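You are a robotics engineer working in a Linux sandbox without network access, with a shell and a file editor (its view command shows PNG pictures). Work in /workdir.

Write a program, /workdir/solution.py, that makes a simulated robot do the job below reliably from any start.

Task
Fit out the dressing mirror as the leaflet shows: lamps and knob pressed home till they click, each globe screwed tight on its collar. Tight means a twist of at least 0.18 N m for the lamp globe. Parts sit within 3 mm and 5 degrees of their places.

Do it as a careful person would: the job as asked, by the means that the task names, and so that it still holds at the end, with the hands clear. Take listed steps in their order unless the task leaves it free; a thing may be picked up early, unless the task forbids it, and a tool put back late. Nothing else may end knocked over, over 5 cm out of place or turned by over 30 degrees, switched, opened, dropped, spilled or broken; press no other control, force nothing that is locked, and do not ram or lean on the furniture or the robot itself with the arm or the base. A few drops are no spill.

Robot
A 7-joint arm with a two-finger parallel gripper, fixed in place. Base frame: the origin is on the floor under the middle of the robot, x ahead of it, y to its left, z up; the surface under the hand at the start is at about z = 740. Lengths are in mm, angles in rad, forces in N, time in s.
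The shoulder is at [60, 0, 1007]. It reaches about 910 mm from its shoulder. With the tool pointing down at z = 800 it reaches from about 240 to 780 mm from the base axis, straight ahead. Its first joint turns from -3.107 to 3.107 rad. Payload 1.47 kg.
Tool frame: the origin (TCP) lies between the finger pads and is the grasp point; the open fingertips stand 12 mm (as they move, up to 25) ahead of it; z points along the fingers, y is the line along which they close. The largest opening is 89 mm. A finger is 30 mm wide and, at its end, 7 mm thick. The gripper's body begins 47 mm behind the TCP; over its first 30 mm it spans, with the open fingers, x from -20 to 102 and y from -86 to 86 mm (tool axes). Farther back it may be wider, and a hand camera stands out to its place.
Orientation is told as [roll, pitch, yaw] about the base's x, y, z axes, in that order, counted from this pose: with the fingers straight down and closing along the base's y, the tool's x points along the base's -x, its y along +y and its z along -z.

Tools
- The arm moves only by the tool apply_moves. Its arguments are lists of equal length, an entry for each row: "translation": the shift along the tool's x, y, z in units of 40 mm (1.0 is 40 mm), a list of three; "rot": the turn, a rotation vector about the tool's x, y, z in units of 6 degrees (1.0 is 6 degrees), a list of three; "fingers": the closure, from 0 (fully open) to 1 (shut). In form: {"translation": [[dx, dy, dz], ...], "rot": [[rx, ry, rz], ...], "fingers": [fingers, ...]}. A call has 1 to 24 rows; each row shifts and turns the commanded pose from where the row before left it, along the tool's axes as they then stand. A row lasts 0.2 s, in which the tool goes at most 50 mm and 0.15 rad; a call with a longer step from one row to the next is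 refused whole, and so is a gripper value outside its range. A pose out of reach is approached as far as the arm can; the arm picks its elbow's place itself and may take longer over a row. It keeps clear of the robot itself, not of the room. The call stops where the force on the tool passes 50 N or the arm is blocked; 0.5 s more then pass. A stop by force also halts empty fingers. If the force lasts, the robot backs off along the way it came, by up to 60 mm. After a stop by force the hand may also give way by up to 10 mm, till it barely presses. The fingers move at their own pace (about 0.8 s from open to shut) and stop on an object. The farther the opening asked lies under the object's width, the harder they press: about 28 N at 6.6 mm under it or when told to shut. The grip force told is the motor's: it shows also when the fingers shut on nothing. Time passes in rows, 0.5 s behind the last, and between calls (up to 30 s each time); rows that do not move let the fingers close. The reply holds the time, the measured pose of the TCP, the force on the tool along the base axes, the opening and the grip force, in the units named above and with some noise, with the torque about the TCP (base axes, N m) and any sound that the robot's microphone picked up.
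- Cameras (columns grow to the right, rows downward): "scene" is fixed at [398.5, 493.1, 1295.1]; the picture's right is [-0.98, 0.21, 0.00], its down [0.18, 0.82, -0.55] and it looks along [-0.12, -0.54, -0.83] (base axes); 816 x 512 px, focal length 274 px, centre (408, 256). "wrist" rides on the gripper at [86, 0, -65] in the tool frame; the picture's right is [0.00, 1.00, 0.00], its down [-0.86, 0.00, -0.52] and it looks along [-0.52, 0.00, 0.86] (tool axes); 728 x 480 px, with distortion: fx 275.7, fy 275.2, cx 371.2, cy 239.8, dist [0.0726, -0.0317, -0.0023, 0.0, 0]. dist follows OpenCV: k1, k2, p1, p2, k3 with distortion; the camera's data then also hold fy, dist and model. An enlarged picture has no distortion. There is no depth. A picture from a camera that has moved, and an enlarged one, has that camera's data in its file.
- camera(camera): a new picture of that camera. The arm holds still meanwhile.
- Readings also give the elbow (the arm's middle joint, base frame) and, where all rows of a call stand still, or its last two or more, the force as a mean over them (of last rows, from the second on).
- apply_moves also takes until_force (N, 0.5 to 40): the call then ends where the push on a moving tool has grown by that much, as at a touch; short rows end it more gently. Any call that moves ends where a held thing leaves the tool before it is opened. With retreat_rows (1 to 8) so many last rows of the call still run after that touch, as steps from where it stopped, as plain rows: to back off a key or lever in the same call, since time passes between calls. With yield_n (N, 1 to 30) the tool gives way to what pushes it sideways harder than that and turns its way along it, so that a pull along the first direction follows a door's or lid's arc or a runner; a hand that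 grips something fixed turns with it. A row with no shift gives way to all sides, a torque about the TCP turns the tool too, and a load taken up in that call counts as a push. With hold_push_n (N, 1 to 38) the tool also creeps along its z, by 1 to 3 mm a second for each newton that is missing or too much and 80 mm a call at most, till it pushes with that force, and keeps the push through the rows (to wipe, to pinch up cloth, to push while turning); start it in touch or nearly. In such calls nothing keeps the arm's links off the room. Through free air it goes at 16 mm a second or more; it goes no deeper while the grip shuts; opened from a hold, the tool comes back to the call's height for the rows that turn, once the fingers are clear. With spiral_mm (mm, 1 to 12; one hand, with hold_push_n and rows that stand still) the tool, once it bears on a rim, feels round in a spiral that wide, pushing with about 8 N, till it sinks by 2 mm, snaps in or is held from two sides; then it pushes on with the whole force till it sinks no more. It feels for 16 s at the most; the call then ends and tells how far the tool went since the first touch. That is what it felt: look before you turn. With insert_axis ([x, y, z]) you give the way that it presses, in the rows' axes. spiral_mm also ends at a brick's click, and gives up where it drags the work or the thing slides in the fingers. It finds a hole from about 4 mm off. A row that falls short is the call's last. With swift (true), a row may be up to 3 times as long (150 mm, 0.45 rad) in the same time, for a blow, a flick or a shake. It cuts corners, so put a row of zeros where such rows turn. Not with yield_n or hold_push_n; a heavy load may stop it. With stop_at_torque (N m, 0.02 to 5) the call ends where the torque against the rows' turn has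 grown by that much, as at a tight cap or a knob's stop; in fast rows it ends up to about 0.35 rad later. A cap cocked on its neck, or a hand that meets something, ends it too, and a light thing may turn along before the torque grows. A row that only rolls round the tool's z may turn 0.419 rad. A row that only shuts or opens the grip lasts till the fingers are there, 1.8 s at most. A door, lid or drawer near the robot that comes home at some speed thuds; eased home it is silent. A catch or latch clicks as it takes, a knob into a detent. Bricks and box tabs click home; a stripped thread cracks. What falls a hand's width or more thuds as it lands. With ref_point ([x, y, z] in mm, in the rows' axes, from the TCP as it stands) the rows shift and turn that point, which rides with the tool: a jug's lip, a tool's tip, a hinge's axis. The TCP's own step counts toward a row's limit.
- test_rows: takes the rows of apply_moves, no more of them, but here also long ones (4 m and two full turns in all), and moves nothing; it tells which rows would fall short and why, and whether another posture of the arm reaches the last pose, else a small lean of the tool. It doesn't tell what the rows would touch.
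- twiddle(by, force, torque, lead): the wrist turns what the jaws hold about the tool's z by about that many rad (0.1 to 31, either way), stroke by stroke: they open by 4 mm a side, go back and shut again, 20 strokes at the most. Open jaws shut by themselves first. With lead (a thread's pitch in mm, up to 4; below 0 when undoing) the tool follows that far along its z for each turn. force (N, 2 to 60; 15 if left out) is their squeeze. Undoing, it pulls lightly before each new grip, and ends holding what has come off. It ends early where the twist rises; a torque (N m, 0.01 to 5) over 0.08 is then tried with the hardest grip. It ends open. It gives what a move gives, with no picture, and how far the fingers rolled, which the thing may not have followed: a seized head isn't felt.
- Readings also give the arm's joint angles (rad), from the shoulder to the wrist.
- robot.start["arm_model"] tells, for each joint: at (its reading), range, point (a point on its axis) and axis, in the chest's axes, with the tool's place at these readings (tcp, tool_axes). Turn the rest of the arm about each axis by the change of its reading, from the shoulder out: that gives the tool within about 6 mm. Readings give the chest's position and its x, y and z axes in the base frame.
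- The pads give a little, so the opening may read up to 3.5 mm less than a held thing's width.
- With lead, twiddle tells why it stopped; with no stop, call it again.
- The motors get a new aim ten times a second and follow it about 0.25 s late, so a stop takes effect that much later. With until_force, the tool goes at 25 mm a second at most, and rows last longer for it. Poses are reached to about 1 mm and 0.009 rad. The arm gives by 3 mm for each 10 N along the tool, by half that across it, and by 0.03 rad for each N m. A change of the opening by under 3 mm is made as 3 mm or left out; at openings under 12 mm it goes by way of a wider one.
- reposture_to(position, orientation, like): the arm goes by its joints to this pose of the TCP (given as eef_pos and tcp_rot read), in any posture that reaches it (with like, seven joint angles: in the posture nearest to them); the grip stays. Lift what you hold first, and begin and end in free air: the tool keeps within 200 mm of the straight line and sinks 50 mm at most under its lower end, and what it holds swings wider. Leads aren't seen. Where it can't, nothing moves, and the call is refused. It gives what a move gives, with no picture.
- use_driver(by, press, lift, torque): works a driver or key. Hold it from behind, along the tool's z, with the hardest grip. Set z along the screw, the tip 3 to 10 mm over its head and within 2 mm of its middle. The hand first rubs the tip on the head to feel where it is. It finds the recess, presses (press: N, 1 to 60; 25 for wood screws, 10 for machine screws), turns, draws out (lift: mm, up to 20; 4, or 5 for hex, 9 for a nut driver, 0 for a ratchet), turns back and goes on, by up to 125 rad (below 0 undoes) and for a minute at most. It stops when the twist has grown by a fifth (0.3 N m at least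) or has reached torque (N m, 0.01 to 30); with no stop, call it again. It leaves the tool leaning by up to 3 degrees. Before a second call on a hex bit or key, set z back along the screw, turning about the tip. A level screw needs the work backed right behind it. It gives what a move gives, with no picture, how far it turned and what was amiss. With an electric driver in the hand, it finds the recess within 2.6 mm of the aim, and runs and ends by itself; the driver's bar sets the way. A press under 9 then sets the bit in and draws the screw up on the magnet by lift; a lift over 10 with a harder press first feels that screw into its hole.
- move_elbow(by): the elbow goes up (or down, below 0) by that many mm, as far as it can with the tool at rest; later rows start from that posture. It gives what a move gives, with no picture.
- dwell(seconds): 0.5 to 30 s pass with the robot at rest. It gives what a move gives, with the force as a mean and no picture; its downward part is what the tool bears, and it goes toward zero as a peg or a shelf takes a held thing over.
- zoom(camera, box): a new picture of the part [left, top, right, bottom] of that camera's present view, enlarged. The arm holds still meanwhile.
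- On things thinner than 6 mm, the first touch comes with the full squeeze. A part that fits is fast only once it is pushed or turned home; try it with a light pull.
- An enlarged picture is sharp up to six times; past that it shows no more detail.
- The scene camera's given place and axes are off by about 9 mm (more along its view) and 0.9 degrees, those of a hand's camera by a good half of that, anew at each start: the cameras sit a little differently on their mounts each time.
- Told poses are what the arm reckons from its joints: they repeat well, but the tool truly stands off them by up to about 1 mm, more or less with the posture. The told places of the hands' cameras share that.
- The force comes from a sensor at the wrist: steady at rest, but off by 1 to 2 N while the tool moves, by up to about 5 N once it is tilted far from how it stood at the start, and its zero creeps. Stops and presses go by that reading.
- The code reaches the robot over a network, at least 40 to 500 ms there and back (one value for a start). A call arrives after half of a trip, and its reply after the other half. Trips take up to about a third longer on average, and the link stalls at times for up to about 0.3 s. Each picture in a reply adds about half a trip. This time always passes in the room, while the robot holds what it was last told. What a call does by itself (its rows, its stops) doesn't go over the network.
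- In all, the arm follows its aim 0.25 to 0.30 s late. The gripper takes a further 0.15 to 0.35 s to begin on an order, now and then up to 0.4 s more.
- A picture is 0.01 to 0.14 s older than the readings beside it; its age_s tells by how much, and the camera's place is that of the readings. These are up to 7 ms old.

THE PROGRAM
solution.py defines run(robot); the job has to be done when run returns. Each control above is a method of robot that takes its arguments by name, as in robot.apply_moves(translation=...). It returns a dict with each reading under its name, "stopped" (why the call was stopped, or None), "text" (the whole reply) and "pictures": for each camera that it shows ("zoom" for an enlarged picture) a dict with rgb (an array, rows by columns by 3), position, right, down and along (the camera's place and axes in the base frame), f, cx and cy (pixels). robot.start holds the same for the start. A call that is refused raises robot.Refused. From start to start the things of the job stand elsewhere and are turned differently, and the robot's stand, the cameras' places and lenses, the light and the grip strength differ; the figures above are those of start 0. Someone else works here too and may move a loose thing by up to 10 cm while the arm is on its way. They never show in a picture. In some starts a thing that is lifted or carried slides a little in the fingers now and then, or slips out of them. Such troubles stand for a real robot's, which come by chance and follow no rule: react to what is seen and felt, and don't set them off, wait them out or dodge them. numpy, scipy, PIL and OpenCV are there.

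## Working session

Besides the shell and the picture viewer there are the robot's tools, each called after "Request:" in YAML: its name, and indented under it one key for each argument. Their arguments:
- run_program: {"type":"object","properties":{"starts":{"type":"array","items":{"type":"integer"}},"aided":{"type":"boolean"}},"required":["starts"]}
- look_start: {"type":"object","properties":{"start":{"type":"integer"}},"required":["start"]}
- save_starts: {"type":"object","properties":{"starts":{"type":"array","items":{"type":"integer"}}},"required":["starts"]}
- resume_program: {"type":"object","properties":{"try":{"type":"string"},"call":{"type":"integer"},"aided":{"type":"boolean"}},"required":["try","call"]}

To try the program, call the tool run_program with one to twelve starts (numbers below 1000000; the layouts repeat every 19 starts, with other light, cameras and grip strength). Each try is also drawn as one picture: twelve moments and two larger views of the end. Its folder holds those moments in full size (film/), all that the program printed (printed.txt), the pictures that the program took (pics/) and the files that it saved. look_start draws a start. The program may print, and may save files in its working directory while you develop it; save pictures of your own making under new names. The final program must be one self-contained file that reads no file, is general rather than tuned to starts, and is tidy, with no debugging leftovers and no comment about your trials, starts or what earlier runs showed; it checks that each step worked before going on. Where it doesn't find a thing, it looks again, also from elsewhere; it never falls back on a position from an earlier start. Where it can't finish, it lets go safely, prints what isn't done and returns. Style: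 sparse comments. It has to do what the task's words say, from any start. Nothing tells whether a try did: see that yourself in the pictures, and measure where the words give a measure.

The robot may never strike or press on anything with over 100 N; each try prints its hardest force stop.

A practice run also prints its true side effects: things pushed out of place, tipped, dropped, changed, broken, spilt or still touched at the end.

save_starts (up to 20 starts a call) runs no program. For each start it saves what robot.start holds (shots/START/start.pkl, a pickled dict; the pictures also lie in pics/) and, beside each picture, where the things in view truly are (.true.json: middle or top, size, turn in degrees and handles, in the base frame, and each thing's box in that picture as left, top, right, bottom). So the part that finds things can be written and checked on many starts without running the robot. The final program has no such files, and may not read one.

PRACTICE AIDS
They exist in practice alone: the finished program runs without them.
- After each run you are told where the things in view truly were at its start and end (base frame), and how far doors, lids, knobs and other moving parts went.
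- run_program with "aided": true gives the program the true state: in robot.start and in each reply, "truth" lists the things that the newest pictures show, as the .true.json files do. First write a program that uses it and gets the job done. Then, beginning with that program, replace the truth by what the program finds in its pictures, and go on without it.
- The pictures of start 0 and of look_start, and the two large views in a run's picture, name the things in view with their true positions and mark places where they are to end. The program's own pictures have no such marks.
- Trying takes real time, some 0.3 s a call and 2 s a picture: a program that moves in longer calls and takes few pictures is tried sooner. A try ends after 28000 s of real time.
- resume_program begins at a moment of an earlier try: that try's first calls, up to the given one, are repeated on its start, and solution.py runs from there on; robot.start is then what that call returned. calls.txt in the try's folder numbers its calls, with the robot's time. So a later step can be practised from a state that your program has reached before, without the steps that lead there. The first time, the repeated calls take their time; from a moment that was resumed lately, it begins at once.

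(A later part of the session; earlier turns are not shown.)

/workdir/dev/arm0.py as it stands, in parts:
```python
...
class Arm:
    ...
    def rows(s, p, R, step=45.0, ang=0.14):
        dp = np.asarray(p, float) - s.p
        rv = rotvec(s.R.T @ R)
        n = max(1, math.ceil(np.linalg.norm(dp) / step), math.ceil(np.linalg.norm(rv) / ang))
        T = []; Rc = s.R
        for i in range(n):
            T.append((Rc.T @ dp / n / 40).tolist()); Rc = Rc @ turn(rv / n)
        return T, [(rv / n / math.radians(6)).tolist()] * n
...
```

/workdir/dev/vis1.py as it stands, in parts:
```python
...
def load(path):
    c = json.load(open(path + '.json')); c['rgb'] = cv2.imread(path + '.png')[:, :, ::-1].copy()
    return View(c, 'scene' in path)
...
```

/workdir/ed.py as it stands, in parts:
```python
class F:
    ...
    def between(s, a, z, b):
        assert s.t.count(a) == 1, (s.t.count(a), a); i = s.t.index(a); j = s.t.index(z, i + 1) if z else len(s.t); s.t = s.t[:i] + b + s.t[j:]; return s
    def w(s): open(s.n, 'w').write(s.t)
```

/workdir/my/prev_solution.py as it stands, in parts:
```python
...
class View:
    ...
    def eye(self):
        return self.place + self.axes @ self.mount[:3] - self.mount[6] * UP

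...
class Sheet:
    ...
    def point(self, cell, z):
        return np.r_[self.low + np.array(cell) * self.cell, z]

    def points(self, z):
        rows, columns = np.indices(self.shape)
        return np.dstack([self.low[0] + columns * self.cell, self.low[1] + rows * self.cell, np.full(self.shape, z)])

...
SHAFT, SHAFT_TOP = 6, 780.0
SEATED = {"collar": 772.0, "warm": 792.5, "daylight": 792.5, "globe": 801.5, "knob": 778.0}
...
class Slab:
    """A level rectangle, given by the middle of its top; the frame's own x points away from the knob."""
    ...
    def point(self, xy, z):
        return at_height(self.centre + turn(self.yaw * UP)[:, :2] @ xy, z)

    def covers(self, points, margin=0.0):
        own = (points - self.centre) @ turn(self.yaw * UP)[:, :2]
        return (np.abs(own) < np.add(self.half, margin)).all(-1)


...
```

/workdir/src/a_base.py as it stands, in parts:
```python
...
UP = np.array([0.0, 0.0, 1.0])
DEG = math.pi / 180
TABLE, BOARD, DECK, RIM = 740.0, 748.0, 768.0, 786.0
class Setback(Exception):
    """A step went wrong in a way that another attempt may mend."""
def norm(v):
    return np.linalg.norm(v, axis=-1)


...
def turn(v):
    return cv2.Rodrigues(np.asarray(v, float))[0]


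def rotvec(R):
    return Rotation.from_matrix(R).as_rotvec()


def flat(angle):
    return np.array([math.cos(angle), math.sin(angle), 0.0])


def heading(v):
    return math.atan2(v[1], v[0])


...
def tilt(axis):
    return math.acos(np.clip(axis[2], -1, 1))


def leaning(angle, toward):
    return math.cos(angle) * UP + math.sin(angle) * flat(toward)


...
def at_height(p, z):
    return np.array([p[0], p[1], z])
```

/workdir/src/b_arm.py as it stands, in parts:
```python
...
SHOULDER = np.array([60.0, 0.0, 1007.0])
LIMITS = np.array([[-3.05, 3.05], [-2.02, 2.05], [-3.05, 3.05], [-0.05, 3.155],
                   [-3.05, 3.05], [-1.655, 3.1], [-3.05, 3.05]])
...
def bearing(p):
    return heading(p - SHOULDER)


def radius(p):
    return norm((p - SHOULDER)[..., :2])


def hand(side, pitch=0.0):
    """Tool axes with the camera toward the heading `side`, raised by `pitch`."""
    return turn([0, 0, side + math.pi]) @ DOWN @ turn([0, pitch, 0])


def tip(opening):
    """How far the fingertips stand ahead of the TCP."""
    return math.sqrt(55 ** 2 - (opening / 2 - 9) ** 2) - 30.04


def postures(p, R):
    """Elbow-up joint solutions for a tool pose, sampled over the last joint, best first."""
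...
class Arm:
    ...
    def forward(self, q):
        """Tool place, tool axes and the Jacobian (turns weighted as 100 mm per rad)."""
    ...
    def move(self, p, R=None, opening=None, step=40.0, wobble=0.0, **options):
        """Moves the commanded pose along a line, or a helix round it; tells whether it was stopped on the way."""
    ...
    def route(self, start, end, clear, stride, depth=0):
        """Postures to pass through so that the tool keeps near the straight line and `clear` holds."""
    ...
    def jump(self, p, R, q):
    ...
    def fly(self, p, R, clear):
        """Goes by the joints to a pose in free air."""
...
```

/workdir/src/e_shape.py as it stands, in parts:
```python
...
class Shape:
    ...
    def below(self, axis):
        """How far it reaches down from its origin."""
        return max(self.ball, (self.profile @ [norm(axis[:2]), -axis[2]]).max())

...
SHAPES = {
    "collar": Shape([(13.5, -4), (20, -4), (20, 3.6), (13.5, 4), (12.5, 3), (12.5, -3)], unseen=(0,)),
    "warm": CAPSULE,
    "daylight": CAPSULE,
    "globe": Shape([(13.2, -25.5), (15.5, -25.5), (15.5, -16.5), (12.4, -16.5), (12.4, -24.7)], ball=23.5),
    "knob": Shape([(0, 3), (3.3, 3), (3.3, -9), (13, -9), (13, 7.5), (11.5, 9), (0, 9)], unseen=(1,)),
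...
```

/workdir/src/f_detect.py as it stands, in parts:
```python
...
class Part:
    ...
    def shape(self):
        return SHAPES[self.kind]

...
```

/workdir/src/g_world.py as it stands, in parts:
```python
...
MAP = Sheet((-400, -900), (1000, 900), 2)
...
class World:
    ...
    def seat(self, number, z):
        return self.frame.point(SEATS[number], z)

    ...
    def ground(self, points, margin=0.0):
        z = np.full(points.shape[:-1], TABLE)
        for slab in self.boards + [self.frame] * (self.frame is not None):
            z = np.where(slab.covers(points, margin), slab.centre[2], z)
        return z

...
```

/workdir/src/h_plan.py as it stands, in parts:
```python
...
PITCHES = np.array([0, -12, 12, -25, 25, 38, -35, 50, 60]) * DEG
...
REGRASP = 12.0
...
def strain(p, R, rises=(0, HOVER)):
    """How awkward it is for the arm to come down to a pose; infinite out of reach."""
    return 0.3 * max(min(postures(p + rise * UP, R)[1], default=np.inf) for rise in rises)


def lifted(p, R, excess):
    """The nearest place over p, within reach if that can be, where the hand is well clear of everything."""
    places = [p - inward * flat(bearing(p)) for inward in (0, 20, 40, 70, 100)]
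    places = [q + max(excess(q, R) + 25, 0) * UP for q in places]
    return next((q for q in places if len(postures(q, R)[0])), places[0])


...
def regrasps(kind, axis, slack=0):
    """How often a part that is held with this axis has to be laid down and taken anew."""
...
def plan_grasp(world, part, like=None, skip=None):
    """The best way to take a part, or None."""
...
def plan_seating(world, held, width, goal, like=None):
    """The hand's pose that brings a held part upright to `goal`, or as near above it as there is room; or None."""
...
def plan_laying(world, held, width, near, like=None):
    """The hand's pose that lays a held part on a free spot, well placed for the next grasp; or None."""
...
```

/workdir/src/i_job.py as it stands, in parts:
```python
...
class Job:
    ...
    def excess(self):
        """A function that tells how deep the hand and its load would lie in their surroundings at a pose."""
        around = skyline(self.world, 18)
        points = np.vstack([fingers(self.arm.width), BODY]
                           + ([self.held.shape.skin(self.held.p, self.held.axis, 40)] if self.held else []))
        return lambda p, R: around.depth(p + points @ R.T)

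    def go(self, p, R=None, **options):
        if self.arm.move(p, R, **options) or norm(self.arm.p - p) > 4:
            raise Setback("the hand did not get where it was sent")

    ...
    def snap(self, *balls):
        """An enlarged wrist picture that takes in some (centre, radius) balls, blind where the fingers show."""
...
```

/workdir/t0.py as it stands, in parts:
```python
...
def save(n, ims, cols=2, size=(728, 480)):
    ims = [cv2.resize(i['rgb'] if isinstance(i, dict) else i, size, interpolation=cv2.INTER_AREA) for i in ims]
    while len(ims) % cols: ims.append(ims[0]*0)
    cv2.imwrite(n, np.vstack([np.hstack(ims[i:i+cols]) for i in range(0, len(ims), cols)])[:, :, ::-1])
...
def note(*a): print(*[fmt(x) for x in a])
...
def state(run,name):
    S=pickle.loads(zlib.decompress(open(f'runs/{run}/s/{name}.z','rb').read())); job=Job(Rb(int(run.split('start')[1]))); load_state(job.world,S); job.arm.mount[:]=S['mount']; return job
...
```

```bash
cd /workdir && sed -n '/^class World/,$p' src/g_world.py | head -130; cat dev/debug.py; ls shots | tr '\n' ' '
```

```text
class World:
    def __init__(self):
        self.frame = None
        self.boards, self.parts = [], []
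        self.fitted = [[] for _ in SEATS]
        self.white = np.zeros(3)
        self.top = np.zeros(MAP.shape, bool)
        self.tall = np.full(MAP.shape, RIM + 45, np.float32)

    def seat(self, number, z):
        return self.frame.point(SEATS[number], z)

    def mark(self, number):
        """What shows at a seat: a shape and the height of its origin."""
        kinds = self.fitted[number]
        if "globe" in kinds:
            return SHAPES["globe"], SEATED["globe"]
        return (SPINDLE, SHAFT_TOP) if number == SHAFT else (LIT_SOCKET if len(kinds) > 1 else SOCKET, RIM)

    def stock(self, kind):
        return [part for part in self.parts if part.kind == kind and len(part.failed) < 5]

    def fitted_parts(self):
        return [Part(kind, self.seat(i, SEATED[kind]), UP) for i, kinds in enumerate(self.fitted) for kind in kinds]

    def mimics(self, part):
        """Whether a find is more likely a socket, or something already fitted, than a loose part."""
        if part.kind == "cup" and self.ground(part.p) != BOARD:
            return True
        sockets = [Part("cup", self.seat(i, DECK + 9), UP) for i in range(SHAFT)] if part.kind == "knob" else []
        return any(part.overlaps(other) for other in sockets + self.fitted_parts()
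                   if part.kind not in LAMPS or other.kind != "collar")

    def ground(self, points, margin=0.0):
        z = np.full(points.shape[:-1], TABLE)
        for slab in self.boards + [self.frame] * (self.frame is not None):
            z = np.where(slab.covers(points, margin), slab.centre[2], z)
        return z

    def levels(self, p, size):
        """The heights that a thing near p may rest on."""
        levels = set(self.ground(p + circle(size, 0, 12)[0]))
        if min(norm(self.seat(i, p[2]) - p) for i in range(len(SEATS))) < size + 12:
            levels |= {DECK + 6, DECK + 12, RIM}
        return levels

    def hides(self, p, eye):
        """Whether the frame stands between a point beside it and the eye."""
        edge = p + (eye - p) * max(DECK - p[2], 0) / (eye[2] - p[2])
        return self.frame.covers(edge, 2) and not self.frame.covers(p)

    def may_hold(self, p):
        cells = MAP.cells(p + circle(22, 0, 8)[0])
        return sample(self.top.view(np.uint8), cells).any() and not (sample(self.tall, cells) > 0).all()

    def chart(self, views):
        """Maps the bare table, the boards on it and whatever else stands there."""
        places = MAP.points(0)
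        frame = self.frame.covers(places, 6)
        near = self.frame.covers(places, 260) & ~frame
        unfolded = [(blur(image, 1), covered) for image, covered in (MAP.unfold(view, TABLE) for view in views)]
        self.white = commonest_grey(np.vstack([image[covered & near] for image, covered in unfolded])) - TABLE_HUE
        bare, lit, wood, seen = (np.zeros(MAP.shape, np.float32) for _ in range(4))
        for view, (image, covered) in zip(views, unfolded):
            image = image - self.white
            grey_green = covered & (np.abs(warmth(image) + 0.11) < 0.12) & (image @ [-1, 2, -1] > 0.025)
            bare += grey_green
            lit += grey_green & (image[..., 1] > np.percentile(view.log[..., 1], 85) - 0.45)
            image, covered = MAP.unfold(view, BOARD)
            wood += covered & (warmth(image - self.white) > 0.3)
            seen += covered
        bare, lit = (opened(x & ~frame, 3) for x in (bare > 0, lit > 0.3 * seen))
        whole = patches(cv2.dilate((lit | frame).astype(np.uint8), disc(6)), 0)[0]
        self.top = cv2.erode(hull(MAP.shape, whole).astype(np.uint8), disc(6)) > 0
        wood = opened((wood > 0.4 * seen) & self.top & ~frame, 2)
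        self.boards = [board_along(MAP.low + rim * MAP.cell) for rim in patches(wood, 3000)
                       if wood[hull(MAP.shape, rim)].mean() > 0.5 and radius(MAP.point(rim.mean(0), 0)) < 800]
        known = bare | frame | (self.ground(places) > TABLE)
        outward = places - at_height(SHOULDER, 0)
        distance = norm(outward)
        behind = (distance > 680) & (unit(outward) @ flat(bearing(self.frame.centre)) > 0.8)
        sector = (np.arctan2(outward[..., 1], outward[..., 0]) / DEG + 180).astype(int) % 360
        self.tall[:] = 0
        for rim in patches(opened((self.top | behind) & (seen > 0) & ~known, 8), 2200):
            patch = hull(MAP.shape, np.vstack([rim, rim + 100 * unit(outward[rim[:, 1], rim[:, 0], :2])])) & ~known
            front = np.full(360, np.inf)
            np.minimum.at(front, sector[patch], distance[patch])
            depth = distance[patch] - minimum_filter1d(front, 7)[sector[patch]]
            self.tall[patch] = TABLE + np.minimum(25 + 2.2 * depth, 260)
        self.top &= seen > 0

    def relief(self, sheet, skip=None):
        """The height of everything known, cell by cell."""
        places = sheet.points(0)
        heights = np.maximum(sample(self.tall, MAP.cells(places)), self.ground(places, 0.3)).astype(np.float32)
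        things = [(part.shape, part.p, part.axis) for part in self.parts + self.fitted_parts() if part is not skip]
        if self.frame:
            things += [(SOCKET, self.seat(i, RIM), UP) for i in range(SHAFT)] + [(SPINDLE, self.seat(SHAFT, SHAFT_TOP), UP)]
        for shape, p, axis in things:
            if (sheet.cells(p) > -30).all() and (sheet.cells(p) < np.array(sheet.shape[::-1]) + 30).all():
                points = shape.skin(p, axis, 1 if sheet.cell < 2 else 5)
                np.maximum.at(heights, sheet.index(points), points[:, 2])
        return heights




import pickle, time, os
np.set_printoptions(precision=1, suppress=True, linewidth=250)
DBG = dict(n=0, crops=[], job=None, t0=time.time(), truth=[], views={})
def fmt(x):
    if isinstance(x, (float, np.floating)): return '%.2f' % x
    if isinstance(x, list): return '[' + ' '.join(fmt(y) for y in x) + ']'
    if isinstance(x, Part): return '%s%s t%.0f' % (x.kind, x.p, tilt(x.axis) / DEG)
    return str(x)
def note(*a):
    print('%4.0f #%d' % (DBG['job'].arm.last['clock'] if DBG['job'] else 0, DBG['n']), *[fmt(x) for x in a], file=open('log.txt', 'a'), flush=True)
def debug_view(job, view, reply):
    DBG['n'] += 1; DBG['job'] = job; DBG['truth'] = reply.get('truth') or []
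    view.number = DBG['n']
    if SAVE_VIEWS:
        pic = reply['pictures']['zoom']; os.makedirs('v', exist_ok=True)
        pickle.dump(dict(pic, tp=job.arm.p, tR=job.arm.R, width=job.arm.width, mount=job.arm.mount.copy(), truth=DBG['truth'], held=job.held and (job.held.kind, job.held.p, job.held.axis)), open('v/%03d.pkl' % DBG['n'], 'wb'))
def truth_gap(kind, p):
    T = [t for t in DBG['truth'] if kind in t['name'] and norm(p - t['centre']) < 15]
    return [(np.round(p - t['centre'], 1), t['tilt']) for t in T[:1]]
def debug_fit(job, view, x, tag):
    if x is None: return note(tag, 'no fit')
    if isinstance(x, Part):
        if tag == 'hover': note(tag, x, x.score, likeness([view], x.kind, x.p, x.axis), *truth_gap(x.kind, x.p))
        x = x.shape, x.p, x.axis
    sh, p, ax = x; k = 200 / (3.2 * max(sh.size, 16) * view.scale(p))
    im = cv2.resize(view.rgb, None, fx=k, fy=k, interpolation=cv2.INTER_AREA if k < 1 else cv2.INTER_CUBIC)
    for a, b in (view.pixels(sh.outline(p, ax, view.eye, 1.0)[0]) + .5) * k - .5:
        if 0 <= a < im.shape[1] - 1 and 0 <= b < im.shape[0] - 1: im[int(round(b)), int(round(a))] = (0, 255, 0)
    u = (view.pixels(p) + .5) * k
    im = cv2.getRectSubPix(im, (200, 200), (float(np.round(u[0])) - .5, float(np.round(u[1])) - .5))
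    cv2.putText(im, '%d %s' % (DBG['n'], tag), (2, 12), 0, 0.45, (255, 0, 0), 1)
    os.makedirs('c', exist_ok=True); cv2.imwrite('c/%03d_%s.png' % (DBG['n'], tag), im[:, :, ::-1])
def debug_stock(job, views, known):
    new = [x for x in job.world.parts if x not in known]; lost = [x for x in known if x not in job.world.parts]
    if new or lost: note('stock +', *['%s(%d,%d,%d t%d %.2f)' % (x.kind, *x.p, tilt(x.axis) / DEG, x.score) for x in new if x.kind != 'cup' or known], '-', *lost)
def debug_trouble(job):
    note('  at', job.arm.p, job.arm.width, job.arm.last['stopped'], job.arm.last['text'][-160:].replace('\n', ' | ') if job.arm.last['stopped'] else '')
def debug_skip(job, kind, number):
    if kind in job.world.fitted[number]: return True
    DBG['step'] = kind + str(number)
    note('=====', kind, number, 'real %.0f' % (time.time() - DBG['t0']))
    w = job.world
    state = dict(clock=job.arm.last['clock'], mount=job.arm.mount, fitted=w.fitted, white=w.white, top=np.packbits(w.top), tall=w.tall.astype(np.uint16), closure=job.arm.closure,
                 slabs=[(s.centre, s.yaw, s.half) for s in [w.frame] + w.boards], parts=[(x.kind, x.p, x.axis, x.score) for x in w.parts])
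    import zlib; os.makedirs('s', exist_ok=True); open('s/%s%d.z' % (kind, number), 'wb').write(zlib.compress(pickle.dumps(state)))
    if ONLY is not None and (kind, number) not in ONLY: return True
def load_state(w, state):
    w.fitted, w.white, w.tall = state['fitted'], state['white'], state['tall'].astype(np.float32)
    w.top = np.unpackbits(state['top'])[:w.top.size].reshape(w.top.shape) > 0
    w.frame, *w.boards = [Slab(*s) for s in state['slabs']]; w.parts = [Part(*x) for x in state['parts']]
def debug_resume(job):
    DBG['job'] = job
    if DROPS: job.arm.robot = Butterfingers(job.arm.robot)
    if not STATE: return False
    import zlib, base64; state = pickle.loads(zlib.decompress(base64.b64decode(STATE)))
    load_state(job.world, state); job.arm.mount[:] = state['mount']; job.arm.closure = state['closure']
    job.arm.read(job.arm.last); job.arm.aim = job.arm.p, job.arm.R
    return True
def debug_end(job):
    note('end', 'real %.0f' % (time.time() - DBG['t0']))
def debug_reply(reply):
    import traceback
    s = str(reply.get('stopped') or ''); heard = str(reply.get('heard') or '')
    if (s and 'as much as was asked' not in s and 'torque asked' not in s) or (heard and heard != 'snap') or norm(reply['wrist_force']) > 48:
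        note('STOP', s[:150], heard, reply['eef_pos'], reply['wrist_force'], reply['width'], [f'{f.name}:{f.lineno}' for f in traceback.extract_stack()[-7:-2]])
class Butterfingers:
    def __init__(s, robot): s.robot = robot; s.count = {}
    def __getattr__(s, n): return getattr(s.robot, n)
    def reposture_to(s, **k):
        reply = s.robot.reposture_to(**k); job = DBG['job']; step = DBG.get('step')
        if job.held and step in DROPS and not s.count.get(step):
            over = job.world.frame.covers(np.array(reply['eef_pos']), 60)
            if over == DROPS[step] or over:
                s.count[step] = 1; z = [[0, 0, 0]]
                s.robot.apply_moves(translation=z, rot=z, fingers=[max(0, 1 - (job.arm.width + 8) / 89)])
                reply = dict(s.robot.apply_moves(translation=z, rot=z, fingers=[1]), stopped='test: the held thing left the tool')
        return reply
    def apply_moves(s, **k):
        job = DBG['job']; step = DBG.get('step'); z0 = job.arm.p[2]
        lift = job.held and DROPS.get('lift' + str(step)) and not s.count.get(step) and job.arm.width > 10 and len(k['translation']) > 1 and 'until_force' not in k
        if not lift: return s.robot.apply_moves(**k)
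        up = np.sum(k['translation'], 0) * 40 @ job.arm.R[2]
        if up < 30: return s.robot.apply_moves(**k)
        s.count[step] = 1; n = DROPS['lift' + step]; z = [[0, 0, 0]]
        s.robot.apply_moves(**{a: b[:n] for a, b in k.items()})
        s.robot.apply_moves(translation=z, rot=z, fingers=[max(0, 1 - (job.arm.width + 8) / 89)])
        return dict(s.robot.apply_moves(translation=z, rot=z, fingers=[1]), stopped='test: the held thing left the tool')
0 1 10 1000 1001 1002 1003 1004 1005 1006 1007 1008 1009 1010 1011 1012 1013 1014 1015 1016 1017 1018 1019 1020 1021 1022 1023 1024 1025 1026 1027 1028 1029 1030 1031 1032 1033 1034 1035 1036 1037 1038 1039 11 12 13 14 15 16 17 18 2 3 4 5 6 7 8 9 
```

Request:
save_starts:
  starts: [110]

```text
shots/110: start.pkl, pics/000_scene.true.json, pics/000_wrist.true.json
```

```bash
cd /workdir && cat > t60.py <<'E'
from t0 import *
class R0:
    Refused=Exception
    start=start(110)
def scene110():
    job=Job(R0()); W=job.world
    W.frame=Slab(np.array([431.,453,DECK]),45*DEG)
    c=np.array([585.,305.]); a=-121*DEG
    W.boards=[Slab(np.array([600.,175,BOARD]),59*DEG,(115,80))]
    W.top[:]=W.frame.covers(MAP.points(0),0)|Slab(np.array([560.,560,740]),45*DEG,(330,700)).covers(MAP.points(0))
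    W.tall[:]=0
    W.fitted=[['collar','warm','globe']]*4+[['collar','daylight','globe']]*2+[[]]
    return job
def pose(n,run='049_start110'):
    CA=np.array([[0,1,0],[-0.86,0,-0.52],[-0.52,0,0.86]])
    j=json.load(open(f'runs/{run}/pics/{n}_zoom.json'))
    R=turn(rotvec(np.array([j['right'],j['down'],j['along']]).T@CA)); return np.array(j['position'])-R@[86,0,-65],R
if __name__=='__main__':
    job=scene110(); W=job.world; arm=job.arm
    print([W.seat(i,0)[:2] for i in range(7)])
    p0,Ra=pose(707); p1,Rb_=pose(717)
    job.held=Part('knob',np.array([0,0,17.]),np.array([-0.45,0,-0.89])); arm.width=24
    ex=job.excess()
    print(ex(p0,Ra),ex(p1,Rb_))
    for lift in (0,):
      Q0,c0=postures(p0,Ra)
      for q0 in [Q0[0],Q0[np.argmax(norm(Q0[:30]-Q0[0]))]]:
        above=lifted(p1,Rb_,ex); Q,cost=postures(above,Rb_); q=Q[np.argmin(cost+0.03*((Q-q0)**2).sum(1))]
        r=arm.route(q0,q,lambda p,R:ex(p,R)<-10,2.8)
        print('from',q0,'to',q,len(r),above)
        a=q0
        for b in r:
            P=[arm.forward(x)[:2] for x in a+np.linspace(0,1,9)[:,None]*(b-a)]
            print('  ',P[-1][0],np.array([ex(*x) for x in P]).round(0)); a=b
E
python3 t60.py
```

```text
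[array([455.75, 315.11]), array([293.11, 477.75]), array([568.89, 428.25]), array([406.25, 590.89]), array([512.32, 371.68]), array([349.68, 534.32]), array([364.18, 386.18])]
-46.513762526337814 -37.14500546360273
from [-0.01  0.55 -0.    1.98  1.24  1.16 -2.46] to [-0.6   0.63  1.48  2.44 -1.43  0.59 -1.98] 7 [354.01 376.67 846.1 ]
   [468.06 197.66 807.45] [-47. -43. -40. -38. -36. -34. -39. -39. -39.]
   [449.88 193.49 809.79] [-39. -38. -38. -38. -38. -38. -39. -39. -39.]
   [408.71 206.9  761.85] [-39. -32. -25. -18. -12.  -6.  -1.  10.  18.]
   [432.5  217.52 797.23] [ 18.  15.  13.  10.   6.   2.  -1.  -6. -11.]
   [415.32 260.47 792.48] [-11. -10.  -8.  -1.   3.  14.  21.  20.  36.]
   [407.38 307.49 821.83] [36. 42. 42. 43. 39. 35. 32. 30. 26.]
   [353.92 376.61 846.2 ] [ 26.  19.  14.   8. -31. -26. -27. -32. -37.]
from [-1.    1.03  1.13  2.07  0.27  0.62 -1.9 ] to [-0.6   0.63  1.48  2.44 -1.43  0.59 -1.98] 7 [354.01 376.67 846.1 ]
   [526.56 220.03 841.02] [-47. -48. -50. -51. -53. -54. -56. -58. -60.]
   [508.91 237.36 849.24] [-60. -61. -62. -63. -65. -66. -73. -75. -77.]
   [470.71 276.73 836.92] [-77. -75. -73. -60. -14.  -4.  -1.   4.  11.]
   [461.59 285.64 849.98] [11. 10. 10.  9.  7.  6.  5.  3.  2.]
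   [428.58 316.89 845.65] [2. 4. 5. 6. 7. 7. 7. 7. 8.]
   [405.68 337.69 850.61] [ 8.  7.  5.  4.  3.  2. -2. -6. -7.]
   [353.92 376.61 846.2 ] [ -7. -15. -24. -42. -38. -38. -38. -37. -37.]
```

```bash
cd /workdir && grep -n "forward(" src/*.py | cut -c1-170; cat ed.py; cp -r src my/src_v1; python3 - <<'E'
from ed import F
F('b_arm').between('    def route(self','    def jump(self','''    def raised(self, q, rise):
        """A posture near q with the tool about that much higher."""
        for _ in range(4):
            J = self.forward(q)[2]
            q = np.clip(q + J.T @ np.linalg.solve(J @ J.T + 900 * np.eye(6), [0, 0, rise / 4, 0, 0, 0]), *LIMITS.T)
        return q

    def route(self, start, end, excess, stride, depth=0):
        """Postures to pass through so that the tool keeps near the straight line and clear of things; or None."""
        shares = np.linspace(0, 1, 17)[:, None]
        poses = [self.forward(q)[:2] for q in start + shares * (end - start)]
        path = np.array([p for p, _ in poses])
        line = path[0] + shares * (path[-1] - path[0])
        lack = max(excess(p, R) for p, R in poses[1:-1])
        straight = path[:, 2].min() > line[:, 2].min() - 25 and norm(path - line).max() < 130
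        if lack < 0 and (depth > 2 or (straight and np.abs(end - start).max() < stride)):
            return [end]
        q = (start + end) / 2
        if lack >= 0:
            q = self.raised(q, min(lack + 25, 110))
        if depth > 3 or excess(*self.forward(q)[:2]) > 0:
            return None
        first = self.route(start, q, excess, stride, depth + 1)
        second = first and self.route(q, end, excess, stride, depth + 1)
        return second and first + second

''').w()
E
sed -n '/def route/,/def fly/p' src/b_arm.py | tail -16
ls runs/*/s/knob6.z | wc -l
```

```text
src/b_arm.py:88:    def forward(self, q):
src/b_arm.py:125:        poses = [self.forward(q)[:2] for q in start + shares * (end - start)]
src/b_arm.py:152:                    self.jump(*self.forward(via)[:2], via)
class F:
    def __init__(s, n): s.n = f'/workdir/src/{n}.py'; s.t = open(s.n).read()
    def r(s, a, b):
        assert s.t.count(a) == 1, (s.t.count(a), a); s.t = s.t.replace(a, b); return s
    def between(s, a, z, b):
        assert s.t.count(a) == 1, (s.t.count(a), a); i = s.t.index(a); j = s.t.index(z, i + 1) if z else len(s.t); s.t = s.t[:i] + b + s.t[j:]; return s
    def w(s): open(s.n, 'w').write(s.t)
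        if depth > 3 or excess(*self.forward(q)[:2]) > 0:
            return None
        first = self.route(start, q, excess, stride, depth + 1)
        second = first and self.route(q, end, excess, stride, depth + 1)
        return second and first + second

    def jump(self, p, R, q):
        angles = Rotation.from_matrix(R @ DOWN).as_euler("xyz")
        told = p + self.mount[6] * UP
        reply = self.read(self.robot.reposture_to(position=told.tolist(), orientation=angles.tolist(), like=q.tolist()))
        if reply["stopped"]:
            self.aim = self.p, self.R
            raise Setback("the arm was stopped on its way")
        self.aim = p, R

    def fly(self, p, R, clear):
28
```

```bash
cd /workdir && python3 - <<'E'
from ed import F
F('b_arm').between('    def fly(self',None,'''    def fly(self, p, R, excess):
        """Goes by the joints to a pose in free air and tells whether there was a clear way."""
        Q, cost = postures(p, R)
        for stride in (2.8, 1.2, 1.2, 0.8) if len(Q) else ():
            q = Q[np.argmin(cost + 0.03 * ((Q - self.q) ** 2).sum(1))]
            vias = self.route(self.q, q, excess, stride)
            if vias is None:
                note('NO ROUTE', self.p, p, self.q, q)  #DEBUG
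                return False
            try:
                for via in vias[:-1]:
                    self.jump(*self.forward(via)[:2], via)
                self.jump(p, R, q)
                return True
            except self.robot.Refused:
                note('REFUSED', stride, self.q, q, vias)  #DEBUG
                if stride < 2:
                    cost = cost + 2 * (norm(Q - q) < 0.4)
                    self.move(at_height(self.p, max(self.p[2], 890)))
                    self.move(at_height(SHOULDER, max(self.p[2], 960)) + 480 * flat(bearing(self.p)))
        return False


''').w()
F('h_plan').r('''def lifted(p, R, excess):
    """The nearest place over p, within reach if that can be, where the hand is well clear of everything."""''','''def lifted(p, R, excess, clearance):
    """The nearest place over p, within reach if that can be, where the hand is that far clear of everything."""''').r('max(excess(q, R) + 25, 0) * UP for q','max(excess(q, R) + clearance, 0) * UP for q').w()
F('i_job').between('        if excess(*arm.aim) > -22','    def snap(self','''        for clearance in (25, 65, 115):
            if excess(*arm.aim) > 3 - clearance and arm.move(lifted(*arm.aim, excess, clearance)):
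                raise Setback("the hand was stopped as it rose")
            above = lifted(p, R, excess, clearance)
            if arm.fly(above, R, lambda p, R: excess(p, R) + 10):
                return self.go(p) if norm(above - p) > 0 else None
        raise Setback("the arm finds no clear way")

''').w()
E
grep -n "lifted(" src/*.py | cut -c1-150
cat > t61.py <<'E'
from t0 import *
import importlib
def old_route(arm,start,end,clear,stride,depth=0):
    shares = np.linspace(0, 1, 13)[:, None]
    poses = [arm.forward(q)[:2] for q in start + shares * (end - start)]
    path = np.array([p for p, _ in poses]); line = path[0] + shares * (path[-1] - path[0])
    free = all(clear(p, R) for p, R in poses[1:-1])
    straight = path[:, 2].min() > line[:, 2].min() - 25 and norm(path - line).max() < 130
    if depth > 2 or (free and straight and np.abs(end - start).max() < stride): return [end]
    q = (start + end) / 2; q[1] -= 0.0 if free else 0.1
    return old_route(arm,start, q, clear, stride, depth + 1) + old_route(arm,q, end, clear, stride, depth + 1)
def worst(arm,q0,r,ex):
    w=-99
    for a,b in zip([q0]+r,r): w=max(w,max(ex(*arm.forward(x)[:2]) for x in a+np.linspace(0,1,40)[:,None]*(b-a)))
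    return w
rng=np.random.default_rng(int(sys.argv[1]))
runs=sorted(glob.glob('runs/*/s/knob6.z')); rows=[]
for f in rng.choice(runs,6,replace=False):
    job=state(f.split('/')[1],'knob6'); W=job.world; arm=job.arm; arm.width=30; ex=job.excess()
    def rnd():
        while True:
            s=[W.frame,*W.boards][rng.integers(len(W.boards)+1)]
            p=s.point(rng.uniform(-1,1,2)*s.half,s.centre[2]+25+45); R=hand(rng.uniform(0,7),rng.choice(PITCHES))
            if strain(p,R)<3 and ex(p,R)<10: return p,R
    for k in range(25):
        (p0,Ra),(p1,Rb_)=rnd(),rnd(); res=None
        for c in (25,65,115):
            a,b=lifted(p0,Ra,ex,c),lifted(p1,Rb_,ex,c); Q0,c0=postures(a,Ra); Q,cost=postures(b,Rb_)
            if not len(Q0) or not len(Q): continue
            q0=Q0[0] if c==25 else Q0[np.argmin(norm(Q0-q0))]; q=Q[np.argmin(cost+0.03*((Q-q0)**2).sum(1))]
            if c==25: ro=old_route(arm,q0,q,lambda p,R:ex(p,R)<-10,2.8); wo=worst(arm,q0,ro,ex)
            r=arm.route(q0,q,lambda p,R:ex(p,R)+10,2.8)
            if r: res=(c,len(r),worst(arm,q0,r,ex),max(np.abs(x-y).max() for x,y in zip([q0]+r,r)),min(np.minimum(x-LIMITS[:,0],LIMITS[:,1]-x).min() for x in r)); break
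        rows.append((len(ro),wo,*(res or (0,0,0,0,0))))
A=np.array(rows); np.save(f'my/route{sys.argv[1]}.npy',A)
E
nproc; time (for i in 1 2 3 4; do OMP_NUM_THREADS=1 python3 t61.py $i & done; wait); python3 - <<'E'
import numpy as np,glob
A=np.vstack([np.load(f) for f in glob.glob('/workdir/my/route?.npy')])
print(len(A),'old legs',A[:,0].mean(),'old >0',(A[:,1]>0).sum(),'>20',(A[:,1]>20).sum())
print('clearance',np.unique(A[:,2],return_counts=True),'legs',np.unique(A[:,3],return_counts=True))
ok=A[:,2]>0
print('new worst',np.sort(A[ok,4])[-10:].round(),'limits',np.sort(A[ok,6])[:10].round(2))
E
```

```text
src/h_plan.py:56:def lifted(p, R, excess, clearance):
src/i_job.py:48:            if excess(*arm.aim) > 3 - clearance and arm.move(lifted(*arm.aim, excess, clearance)):
src/i_job.py:50:            above = lifted(p, R, excess, clearance)
2
600 old legs 3.0033333333333334 old >0 67 >20 33
clearance (array([  0.,  25.,  65., 115.]), array([  1, 592,   5,   2])) legs (array([0., 1., 2., 3., 4., 5., 6., 8.]), array([  1, 120, 237, 132,  90,  17,   2,   1]))
new worst [-10. -10.  -9.  -9.  -9.  -9.  -9.  -8.  -8.  -8.] limits [0.19 0.21 0.23 0.23 0.23 0.23 0.23 0.23 0.27 0.27]
real	0m19.509s
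user	0m37.798s
sys	0m0.390s
```

```bash
cd /workdir && grep -n '"knob"' src/e_shape.py | cut -c1-220; grep -n "def below" -A6 src/e_shape.py; cat > t62.py <<'E'
from t0 import *
def cycle(W,part,verbose=False):
    kind=part.kind; number=SHAFT if kind=='knob' else 5; log=[]
    for n in range(9):
        W.parts=[part]
        g=plan_grasp(W,part)
        if g is None: return log+['nograsp']
        W.parts=[]
        held=Part(kind,(part.p-g.p)@g.R*[1,0,1],part.axis@g.R)
        s='t%.0f g%.0f'%(tilt(part.axis)/DEG,math.asin(g.R[2,0])/DEG)
        if not regrasps(kind,held.axis,7):
            pose=plan_seating(W,held,g.width,W.seat(number,SEATED[kind]))
            entry=(SHAFT_TOP if number==SHAFT else RIM)+held.shape.below(UP)
            if pose and entry-(pose[0]+pose[1]@held.p)[2]>=3.5: return log+[s+' IN']
        pose=plan_laying(W,held,g.width,g.p)
        if pose is None: return log+['nolay']
        pose=plan_laying(W,held,g.width,g.p,pose)
        p,R=pose; c=p+R@held.p; ax=R@held.axis; z=float(W.ground(c))
        log.append(s+' l%.0f t%.0f d%.0f'%(math.asin(R[2,0])/DEG,tilt(ax)/DEG,c[2]-z-held.shape.below(ax)))
        t=tilt(ax)/DEG
        if kind=='globe': ax=UP if t<20 else leaning(max(t,78)*DEG,heading(ax))
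        else: ax=UP if t<40 and kind=='knob' else -UP if t>140 and kind=='knob' else flat(heading(ax))
        part=Part(kind,at_height(c,z+held.shape.below(ax)),ax)
    return log+['LOOP']
if __name__=='__main__':
  kind=sys.argv[1]; rng=np.random.default_rng(int(sys.argv[2])); runs=sorted(glob.glob('runs/*/s/knob6.z'))
  for f in rng.choice(runs,int(sys.argv[3]),replace=False):
    job=state(f.split('/')[1],'knob6'); W=job.world
    if kind!='knob': W.fitted[5]=W.fitted[5][:2 if kind=='globe' else 1]
    s=W.boards[rng.integers(len(W.boards))]
    ax=-UP if kind=='knob' and rng.random()<0.3 else leaning((90 if kind!='globe' else rng.uniform(75,130))*DEG,rng.uniform(0,7))
    p=s.point(rng.uniform(-1,1,2)*s.half,BOARD+SHAPES[kind].below(ax)); t=time.time()
    print(f.split('/')[1],'r%.0f'%radius(p),' | '.join(cycle(W,Part(kind,p,ax))),'%.0fs'%(time.time()-t),flush=True)
E
(OMP_NUM_THREADS=1 timeout 500 python3 t62.py knob 1 10 > my/k1.txt & OMP_NUM_THREADS=1 timeout 500 python3 t62.py knob 2 10 > my/k2.txt; wait); cat my/k1.txt my/k2.txt | cut -c1-250
```

```text
62:    "knob": Shape([(0, 3), (3.3, 3), (3.3, -9), (13, -9), (13, 7.5), (11.5, 9), (0, 9)], unseen=(1,)),
27:    def below(self, axis):
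28-        """How far it reaches down from its origin."""
29-        return max(self.ball, (self.profile @ [norm(axis[:2]), -axis[2]]).max())
30-
31-    def outline(self, p, axis, eye, pace=2.0):
32-        """Points and tangents of the edges that show from `eye`."""
33-        B = basis(axis)
048_start67 r618 t90 g-35 l-35 t90 d0 | t90 g-35 l-35 t90 d0 | t90 g-35 l-35 t90 d0 | t90 g-35 l-35 t90 d0 | t90 g-35 l-35 t90 d0 | t90 g-35 l-35 t90 d0 | t90 g-35 l-35 t90 d0 | t90 g-35 l-35 t90 d0 | t90 g-35 l-35 t90 d0 | LOOP 11s
035_start8 r569 t90 g0 l0 t90 d0 | t90 g-35 l-35 t90 d0 | t90 g-35 l-35 t90 d0 | t90 g-35 l-35 t90 d0 | t90 g-35 l-35 t90 d0 | t90 g-35 l-35 t90 d0 | t90 g-35 l-35 t90 d0 | t90 g-35 l-35 t90 d0 | t90 g-35 l-35 t90 d0 | LOOP 12s
045_start53 r705 t180 g-35 l55 t90 d3 | t90 g-35 l-35 t90 d0 | t90 g-35 l-35 t90 d0 | t90 g-35 l-35 t90 d0 | t90 g-35 l-35 t90 d0 | t90 g-35 l-35 t90 d0 | t90 g-35 l-35 t90 d0 | t90 g-35 l-35 t90 d0 | t90 g-35 l-35 t90 d0 | LOOP 11s
021_start0 r707 t90 g0 l0 t90 d0 | t90 g-35 l-35 t90 d0 | t90 g-35 l-35 t90 d0 | t90 g-35 l-35 t90 d0 | t90 g-35 l-35 t90 d0 | t90 g-35 l-35 t90 d0 | t90 g-35 l-35 t90 d0 | t90 g-35 l-35 t90 d0 | t90 g-35 l-35 t90 d0 | LOOP 9s
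046_start71 r644 t180 g-35 l55 t90 d3 | t90 g-35 l-35 t90 d0 | t90 g-35 l-35 t90 d0 | t90 g-35 l-35 t90 d0 | t90 g-35 l-35 t90 d0 | t90 g-35 l-35 t90 d0 | t90 g-35 l-35 t90 d0 | t90 g-35 l-35 t90 d0 | t90 g-35 l-35 t90 d0 | LOOP 10s
038_start15 r719 t180 g-35 l55 t90 d3 | t90 g-35 l-35 t90 d0 | t90 g-35 l-35 t90 d0 | t90 g-35 l-35 t90 d0 | t90 g-35 l-35 t90 d0 | t90 g-35 l-35 t90 d0 | t90 g-35 l-35 t90 d0 | t90 g-35 l-35 t90 d0 | t90 g-35 l-35 t90 d0 | LOOP 11s
029_start3 r417 t90 g-35 l-35 t90 d0 | t90 g-35 l-35 t90 d0 | t90 g-35 l-35 t90 d0 | t90 g-35 l-35 t90 d0 | t90 g-35 l-35 t90 d0 | t90 g-35 l-35 t90 d0 | t90 g-35 l-35 t90 d0 | t90 g-35 l-35 t90 d0 | t90 g-35 l-35 t90 d0 | LOOP 10s
042_start21 r604 t180 g-35 l55 t90 d3 | t90 g-35 l-35 t90 d0 | t90 g-35 l-35 t90 d0 | t90 g-35 l-35 t90 d0 | t90 g-35 l-35 t90 d0 | t90 g-35 l-35 t90 d0 | t90 g-35 l-35 t90 d0 | t90 g-35 l-35 t90 d0 | t90 g-35 l-35 t90 d0 | LOOP 11s
042_start35 r706 t90 g0 l0 t90 d0 | t90 g-35 l-35 t90 d0 | t90 g-35 l-35 t90 d0 | t90 g-35 l-35 t90 d0 | t90 g-35 l-35 t90 d0 | t90 g-35 l-35 t90 d0 | t90 g-35 l-35 t90 d0 | t90 g-35 l-35 t90 d0 | t90 g-35 l-35 t90 d0 | LOOP 10s
035_start11 r627 t90 g0 l0 t90 d0 | t90 g-35 l-35 t90 d0 | t90 g-35 l-35 t90 d0 | t90 g-35 l-35 t90 d0 | t90 g-35 l-35 t90 d0 | t90 g-35 l-35 t90 d0 | t90 g-35 l-35 t90 d0 | t90 g-35 l-35 t90 d0 | t90 g-35 l-35 t90 d0 | LOOP 11s
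042_start25 r533 t90 g-35 l-35 t90 d0 | t90 g-35 l-35 t90 d0 | t90 g-35 l-35 t90 d0 | t90 g-35 l-35 t90 d0 | t90 g-35 l-35 t90 d0 | t90 g-35 l-35 t90 d0 | t90 g-35 l-35 t90 d0 | t90 g-35 l-35 t90 d0 | t90 g-35 l-35 t90 d0 | LOOP 11s
035_start11 r623 t90 g0 l0 t90 d0 | t90 g-35 l-35 t90 d0 | t90 g-35 l-35 t90 d0 | t90 g-35 l-35 t90 d0 | t90 g-35 l-35 t90 d0 | t90 g-35 l-35 t90 d0 | t90 g-35 l-35 t90 d0 | t90 g-35 l-35 t90 d0 | t90 g-35 l-35 t90 d0 | LOOP 11s
038_start14 r607 t180 g-35 l55 t90 d3 | t90 g-35 l-35 t90 d0 | t90 g-35 l-35 t90 d0 | t90 g-35 l-35 t90 d0 | t90 g-35 l-35 t90 d0 | t90 g-35 l-35 t90 d0 | t90 g-35 l-35 t90 d0 | t90 g-35 l-35 t90 d0 | t90 g-35 l-35 t90 d0 | LOOP 11s
026_start5 r458 t90 g12 l12 t90 d0 | t90 g-35 l-35 t90 d0 | t90 g-35 l-35 t90 d0 | t90 g-35 l-35 t90 d0 | t90 g-35 l-35 t90 d0 | t90 g-35 l-35 t90 d0 | t90 g-35 l-35 t90 d0 | t90 g-35 l-35 t90 d0 | t90 g-35 l-35 t90 d0 | LOOP 10s
042_start21 r537 t90 g-35 l-35 t90 d0 | t90 g-35 l-35 t90 d0 | t90 g-35 l-35 t90 d0 | t90 g-35 l-35 t90 d0 | t90 g-35 l-35 t90 d0 | t90 g-35 l-35 t90 d0 | t90 g-35 l-35 t90 d0 | t90 g-35 l-35 t90 d0 | t90 g-35 l-35 t90 d0 | LOOP 10s
042_start32 r669 t90 g0 l0 t90 d0 | t90 g-35 l-35 t90 d0 | t90 g-35 l-35 t90 d0 | t90 g-35 l-35 t90 d0 | t90 g-35 l-35 t90 d0 | t90 g-35 l-35 t90 d0 | t90 g-35 l-35 t90 d0 | t90 g-35 l-35 t90 d0 | t90 g-35 l-35 t90 d0 | LOOP 11s
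035_start10 r704 t90 g-35 l-35 t90 d0 | t90 g-35 l-35 t90 d0 | t90 g-35 l-35 t90 d0 | t90 g-35 l-35 t90 d0 | t90 g-35 l-35 t90 d0 | t90 g-35 l-35 t90 d0 | t90 g-35 l-35 t90 d0 | t90 g-35 l-35 t90 d0 | t90 g-35 l-35 t90 d0 | LOOP 10s
046_start71 r660 t90 g-35 l-35 t90 d0 | t90 g-35 l-35 t90 d0 | t90 g-35 l-35 t90 d0 | t90 g-35 l-35 t90 d0 | t90 g-35 l-35 t90 d0 | t90 g-35 l-35 t90 d0 | t90 g-35 l-35 t90 d0 | t90 g-35 l-35 t90 d0 | t90 g-35 l-35 t90 d0 | LOOP 10s
041_start1 r511 t90 g-35 l-35 t90 d0 | t90 g-35 l-35 t90 d0 | t90 g-35 l-35 t90 d0 | t90 g-35 l-35 t90 d0 | t90 g-35 l-35 t90 d0 | t90 g-35 l-35 t90 d0 | t90 g-35 l-35 t90 d0 | t90 g-35 l-35 t90 d0 | t90 g-35 l-35 t90 d0 | LOOP 10s
047_start62 r552 t90 g-35 l-35 t90 d0 | t90 g-35 l-35 t90 d0 | t90 g-35 l-35 t90 d0 | t90 g-35 l-35 t90 d0 | t90 g-35 l-35 t90 d0 | t90 g-35 l-35 t90 d0 | t90 g-35 l-35 t90 d0 | t90 g-35 l-35 t90 d0 | t90 g-35 l-35 t90 d0 | LOOP 9s
```

```bash
cd /workdir && cat runs/*/log.txt | grep "grasp knob" | sed -E 's/.*\] ([0-9.]+) cost ([0-9.]+) pitch ([-0-9.]+).*/\1 \3/' | awk '{printf "t%d:p%d\n",$1/20,$2}' | sort | uniq -c; python3 - <<'E'
from ed import F
F('h_plan').r('''                cost += np.where(pin < (14 if tilt(part.axis) < 0.5 else 6.5), REGRASP + 1, 0.5 * np.maximum(9 - pin, 0))
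''','''                cost += np.where(pin < (14 if tilt(part.axis) < 0.5 else 6.5), REGRASP + 1, 0.5 * np.maximum(9 - pin, 0))
            if part.kind == "knob" and regrasps(part.kind, axis) == 1:
                cost += 0.6 * np.maximum(overhang(held, width), 0)
''').r('''def flanks(part, R):''','''def overhang(held, width):
    """How far the fingertips reach past a held part's lower end, for many places of its middle."""
    return held.p @ held.axis + 15 * abs(held.axis[0]) - tip(width) * held.axis[2] - held.shape.below(UP)


def flanks(part, R):''').r('''    return min(2 * slant, REGRASP + 3 * abs(slant - 90), 2 * REGRASP + 3 * (180 - slant))''',
'''    return min(2 * slant, 1.6 * REGRASP + 3 * abs(slant - 90), 3 * REGRASP + 3 * (180 - slant))''').w()
E
(OMP_NUM_THREADS=1 timeout 500 python3 t62.py knob 1 10 > my/k1.txt & OMP_NUM_THREADS=1 timeout 500 python3 t62.py knob 2 10 > my/k2.txt; wait); cat my/k1.txt my/k2.txt | cut -c1-200
```

```text
     28 t0:p0
      1 t1:p11
      3 t4:p-25
      1 t4:p60
      1 t8:p-35
048_start67 r618 t90 g-35 l55 t0 d3 | t0 g0 IN 1s
035_start8 r569 t90 g0 l0 t90 d0 | t90 g-35 l55 t0 d3 | t0 g0 IN 3s
045_start53 r705 t180 g-35 l55 t90 d3 | t90 g-35 l55 t0 d3 | t0 g0 IN 3s
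021_start0 r707 t90 g0 l0 t90 d0 | t90 g-35 l55 t0 d4 | t0 g0 IN 2s
046_start71 r644 t180 g-35 l55 t90 d3 | t90 g-35 l55 t0 d4 | t0 g0 IN 3s
038_start15 r719 t180 g-35 l55 t90 d3 | t90 g-35 l55 t0 d3 | t0 g0 IN 3s
029_start3 r417 t90 g-35 l55 t0 d4 | t0 g0 IN 1s
042_start21 r604 t180 g-35 l55 t90 d3 | t90 g-35 l55 t0 d3 | t0 g0 IN 3s
042_start35 r706 t90 g0 l0 t90 d0 | t90 g-35 l55 t0 d3 | t0 g0 IN 3s
035_start11 r627 t90 g0 l0 t90 d0 | t90 g-35 l55 t0 d3 | t0 g0 IN 3s
042_start25 r533 t90 g-35 l55 t0 d4 | t0 g0 IN 1s
035_start11 r623 t90 g0 l0 t90 d0 | t90 g-35 l55 t0 d3 | t0 g0 IN 3s
038_start14 r607 t180 g-35 l55 t90 d3 | t90 g-35 l55 t0 d4 | t0 g0 IN 3s
026_start5 r458 t90 g12 l12 t90 d0 | t90 g-35 l55 t0 d4 | t0 g0 IN 3s
042_start21 r537 t90 g-35 l55 t0 d4 | t0 g0 IN 1s
042_start32 r669 t90 g0 l0 t90 d0 | t90 g-35 l55 t0 d3 | t0 g0 IN 3s
035_start10 r704 t90 g-35 l55 t0 d4 | t0 g0 IN 1s
046_start71 r660 t90 g-35 l55 t0 d3 | t0 g0 IN 1s
041_start1 r511 t90 g-35 l55 t0 d3 | t0 g0 IN 1s
047_start62 r552 t90 g-35 l55 t0 d4 | t0 g0 IN 1s
```

```bash
cd /workdir && (OMP_NUM_THREADS=1 timeout 500 python3 t62.py globe 1 16 > my/k1.txt & OMP_NUM_THREADS=1 timeout 500 python3 t62.py daylight 2 12 > my/k2.txt; wait); cat my/k1.txt my/k2.txt | cut -c1-200
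```

```text
046_start71 r548 t82 g-25 l57 t0 d0 | t0 g0 IN 1s
026_start5 r709 t90 g-35 l55 t0 d0 | t0 g0 IN 1s
042_start36 r515 t115 g0 l36 t78 d0 | t78 g-25 l53 t0 d0 | t0 g0 IN 2s
045_start53 r719 t103 g12 l37 t78 d0 | t78 g-25 l53 t0 d0 | t0 g0 IN 2s
042_start21 r489 t109 g0 l30 t78 d0 | t78 g-25 l53 t0 d0 | t0 g0 IN 2s
042_start32 r639 t78 g-25 l53 t0 d0 | t0 g0 IN 1s
041_start1 r600 t89 g-35 l54 t0 d0 | t0 g0 IN 1s
042_start31 r634 t83 g-25 l58 t0 d0 | t0 g0 IN 1s
021_start0 r428 t86 g-25 l61 t0 d0 | t0 g0 IN 1s
038_start15 r640 t122 g0 l44 t78 d0 | t78 g-25 l53 t0 d0 | t0 g0 IN 2s
047_start62 r510 t75 g-25 l50 t0 d0 | t0 g0 IN 1s
048_start67 r654 t87 g-25 l62 t0 d0 | t0 g0 IN 1s
035_start11 r658 t83 g-25 l58 t0 d0 | t0 g0 IN 1s
035_start7 r676 t76 g-25 l51 t0 d0 | t0 g0 IN 1s
035_start10 r537 t124 g0 l46 t78 d0 | t78 g-25 l53 t0 d0 | t0 g0 IN 2s
045_start38 r563 t121 g0 l42 t78 d0 | t78 g-25 l53 t0 d0 | t0 g0 IN 2s
042_start36 r633 t90 g-25 IN 0s
042_start21 r675 t90 g0 l0 t90 d0 | t90 g-25 l-23 t88 d0 | t90 g-25 l-23 t88 d0 | t90 g-25 l-23 t88 d0 | t90 g-25 l-23 t88 d0 | t90 g-25 l-23 t88 d0 | t90 g-25 l-23 t88 d0 | t90 g-25 l-23 t88 d0 | t90
045_start46 r567 t90 g-25 IN 0s
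042_start28 r471 t90 g-25 IN 0s
035_start10 r699 t90 g-25 IN 0s
038_start15 r768 t90 g25 l23 t92 d0 | t90 g-25 IN 2s
032_start4 r623 t90 g0 l0 t90 d0 | t90 g-25 IN 2s
035_start8 r627 t90 g-25 IN 0s
041_start4 r556 t90 g-25 IN 0s
045_start53 r632 t90 g-25 IN 0s
026_start5 r420 t90 g-25 IN 0s
042_start35 r608 t90 g-12 l-10 t92 d0 | t90 g-25 IN 2s
```

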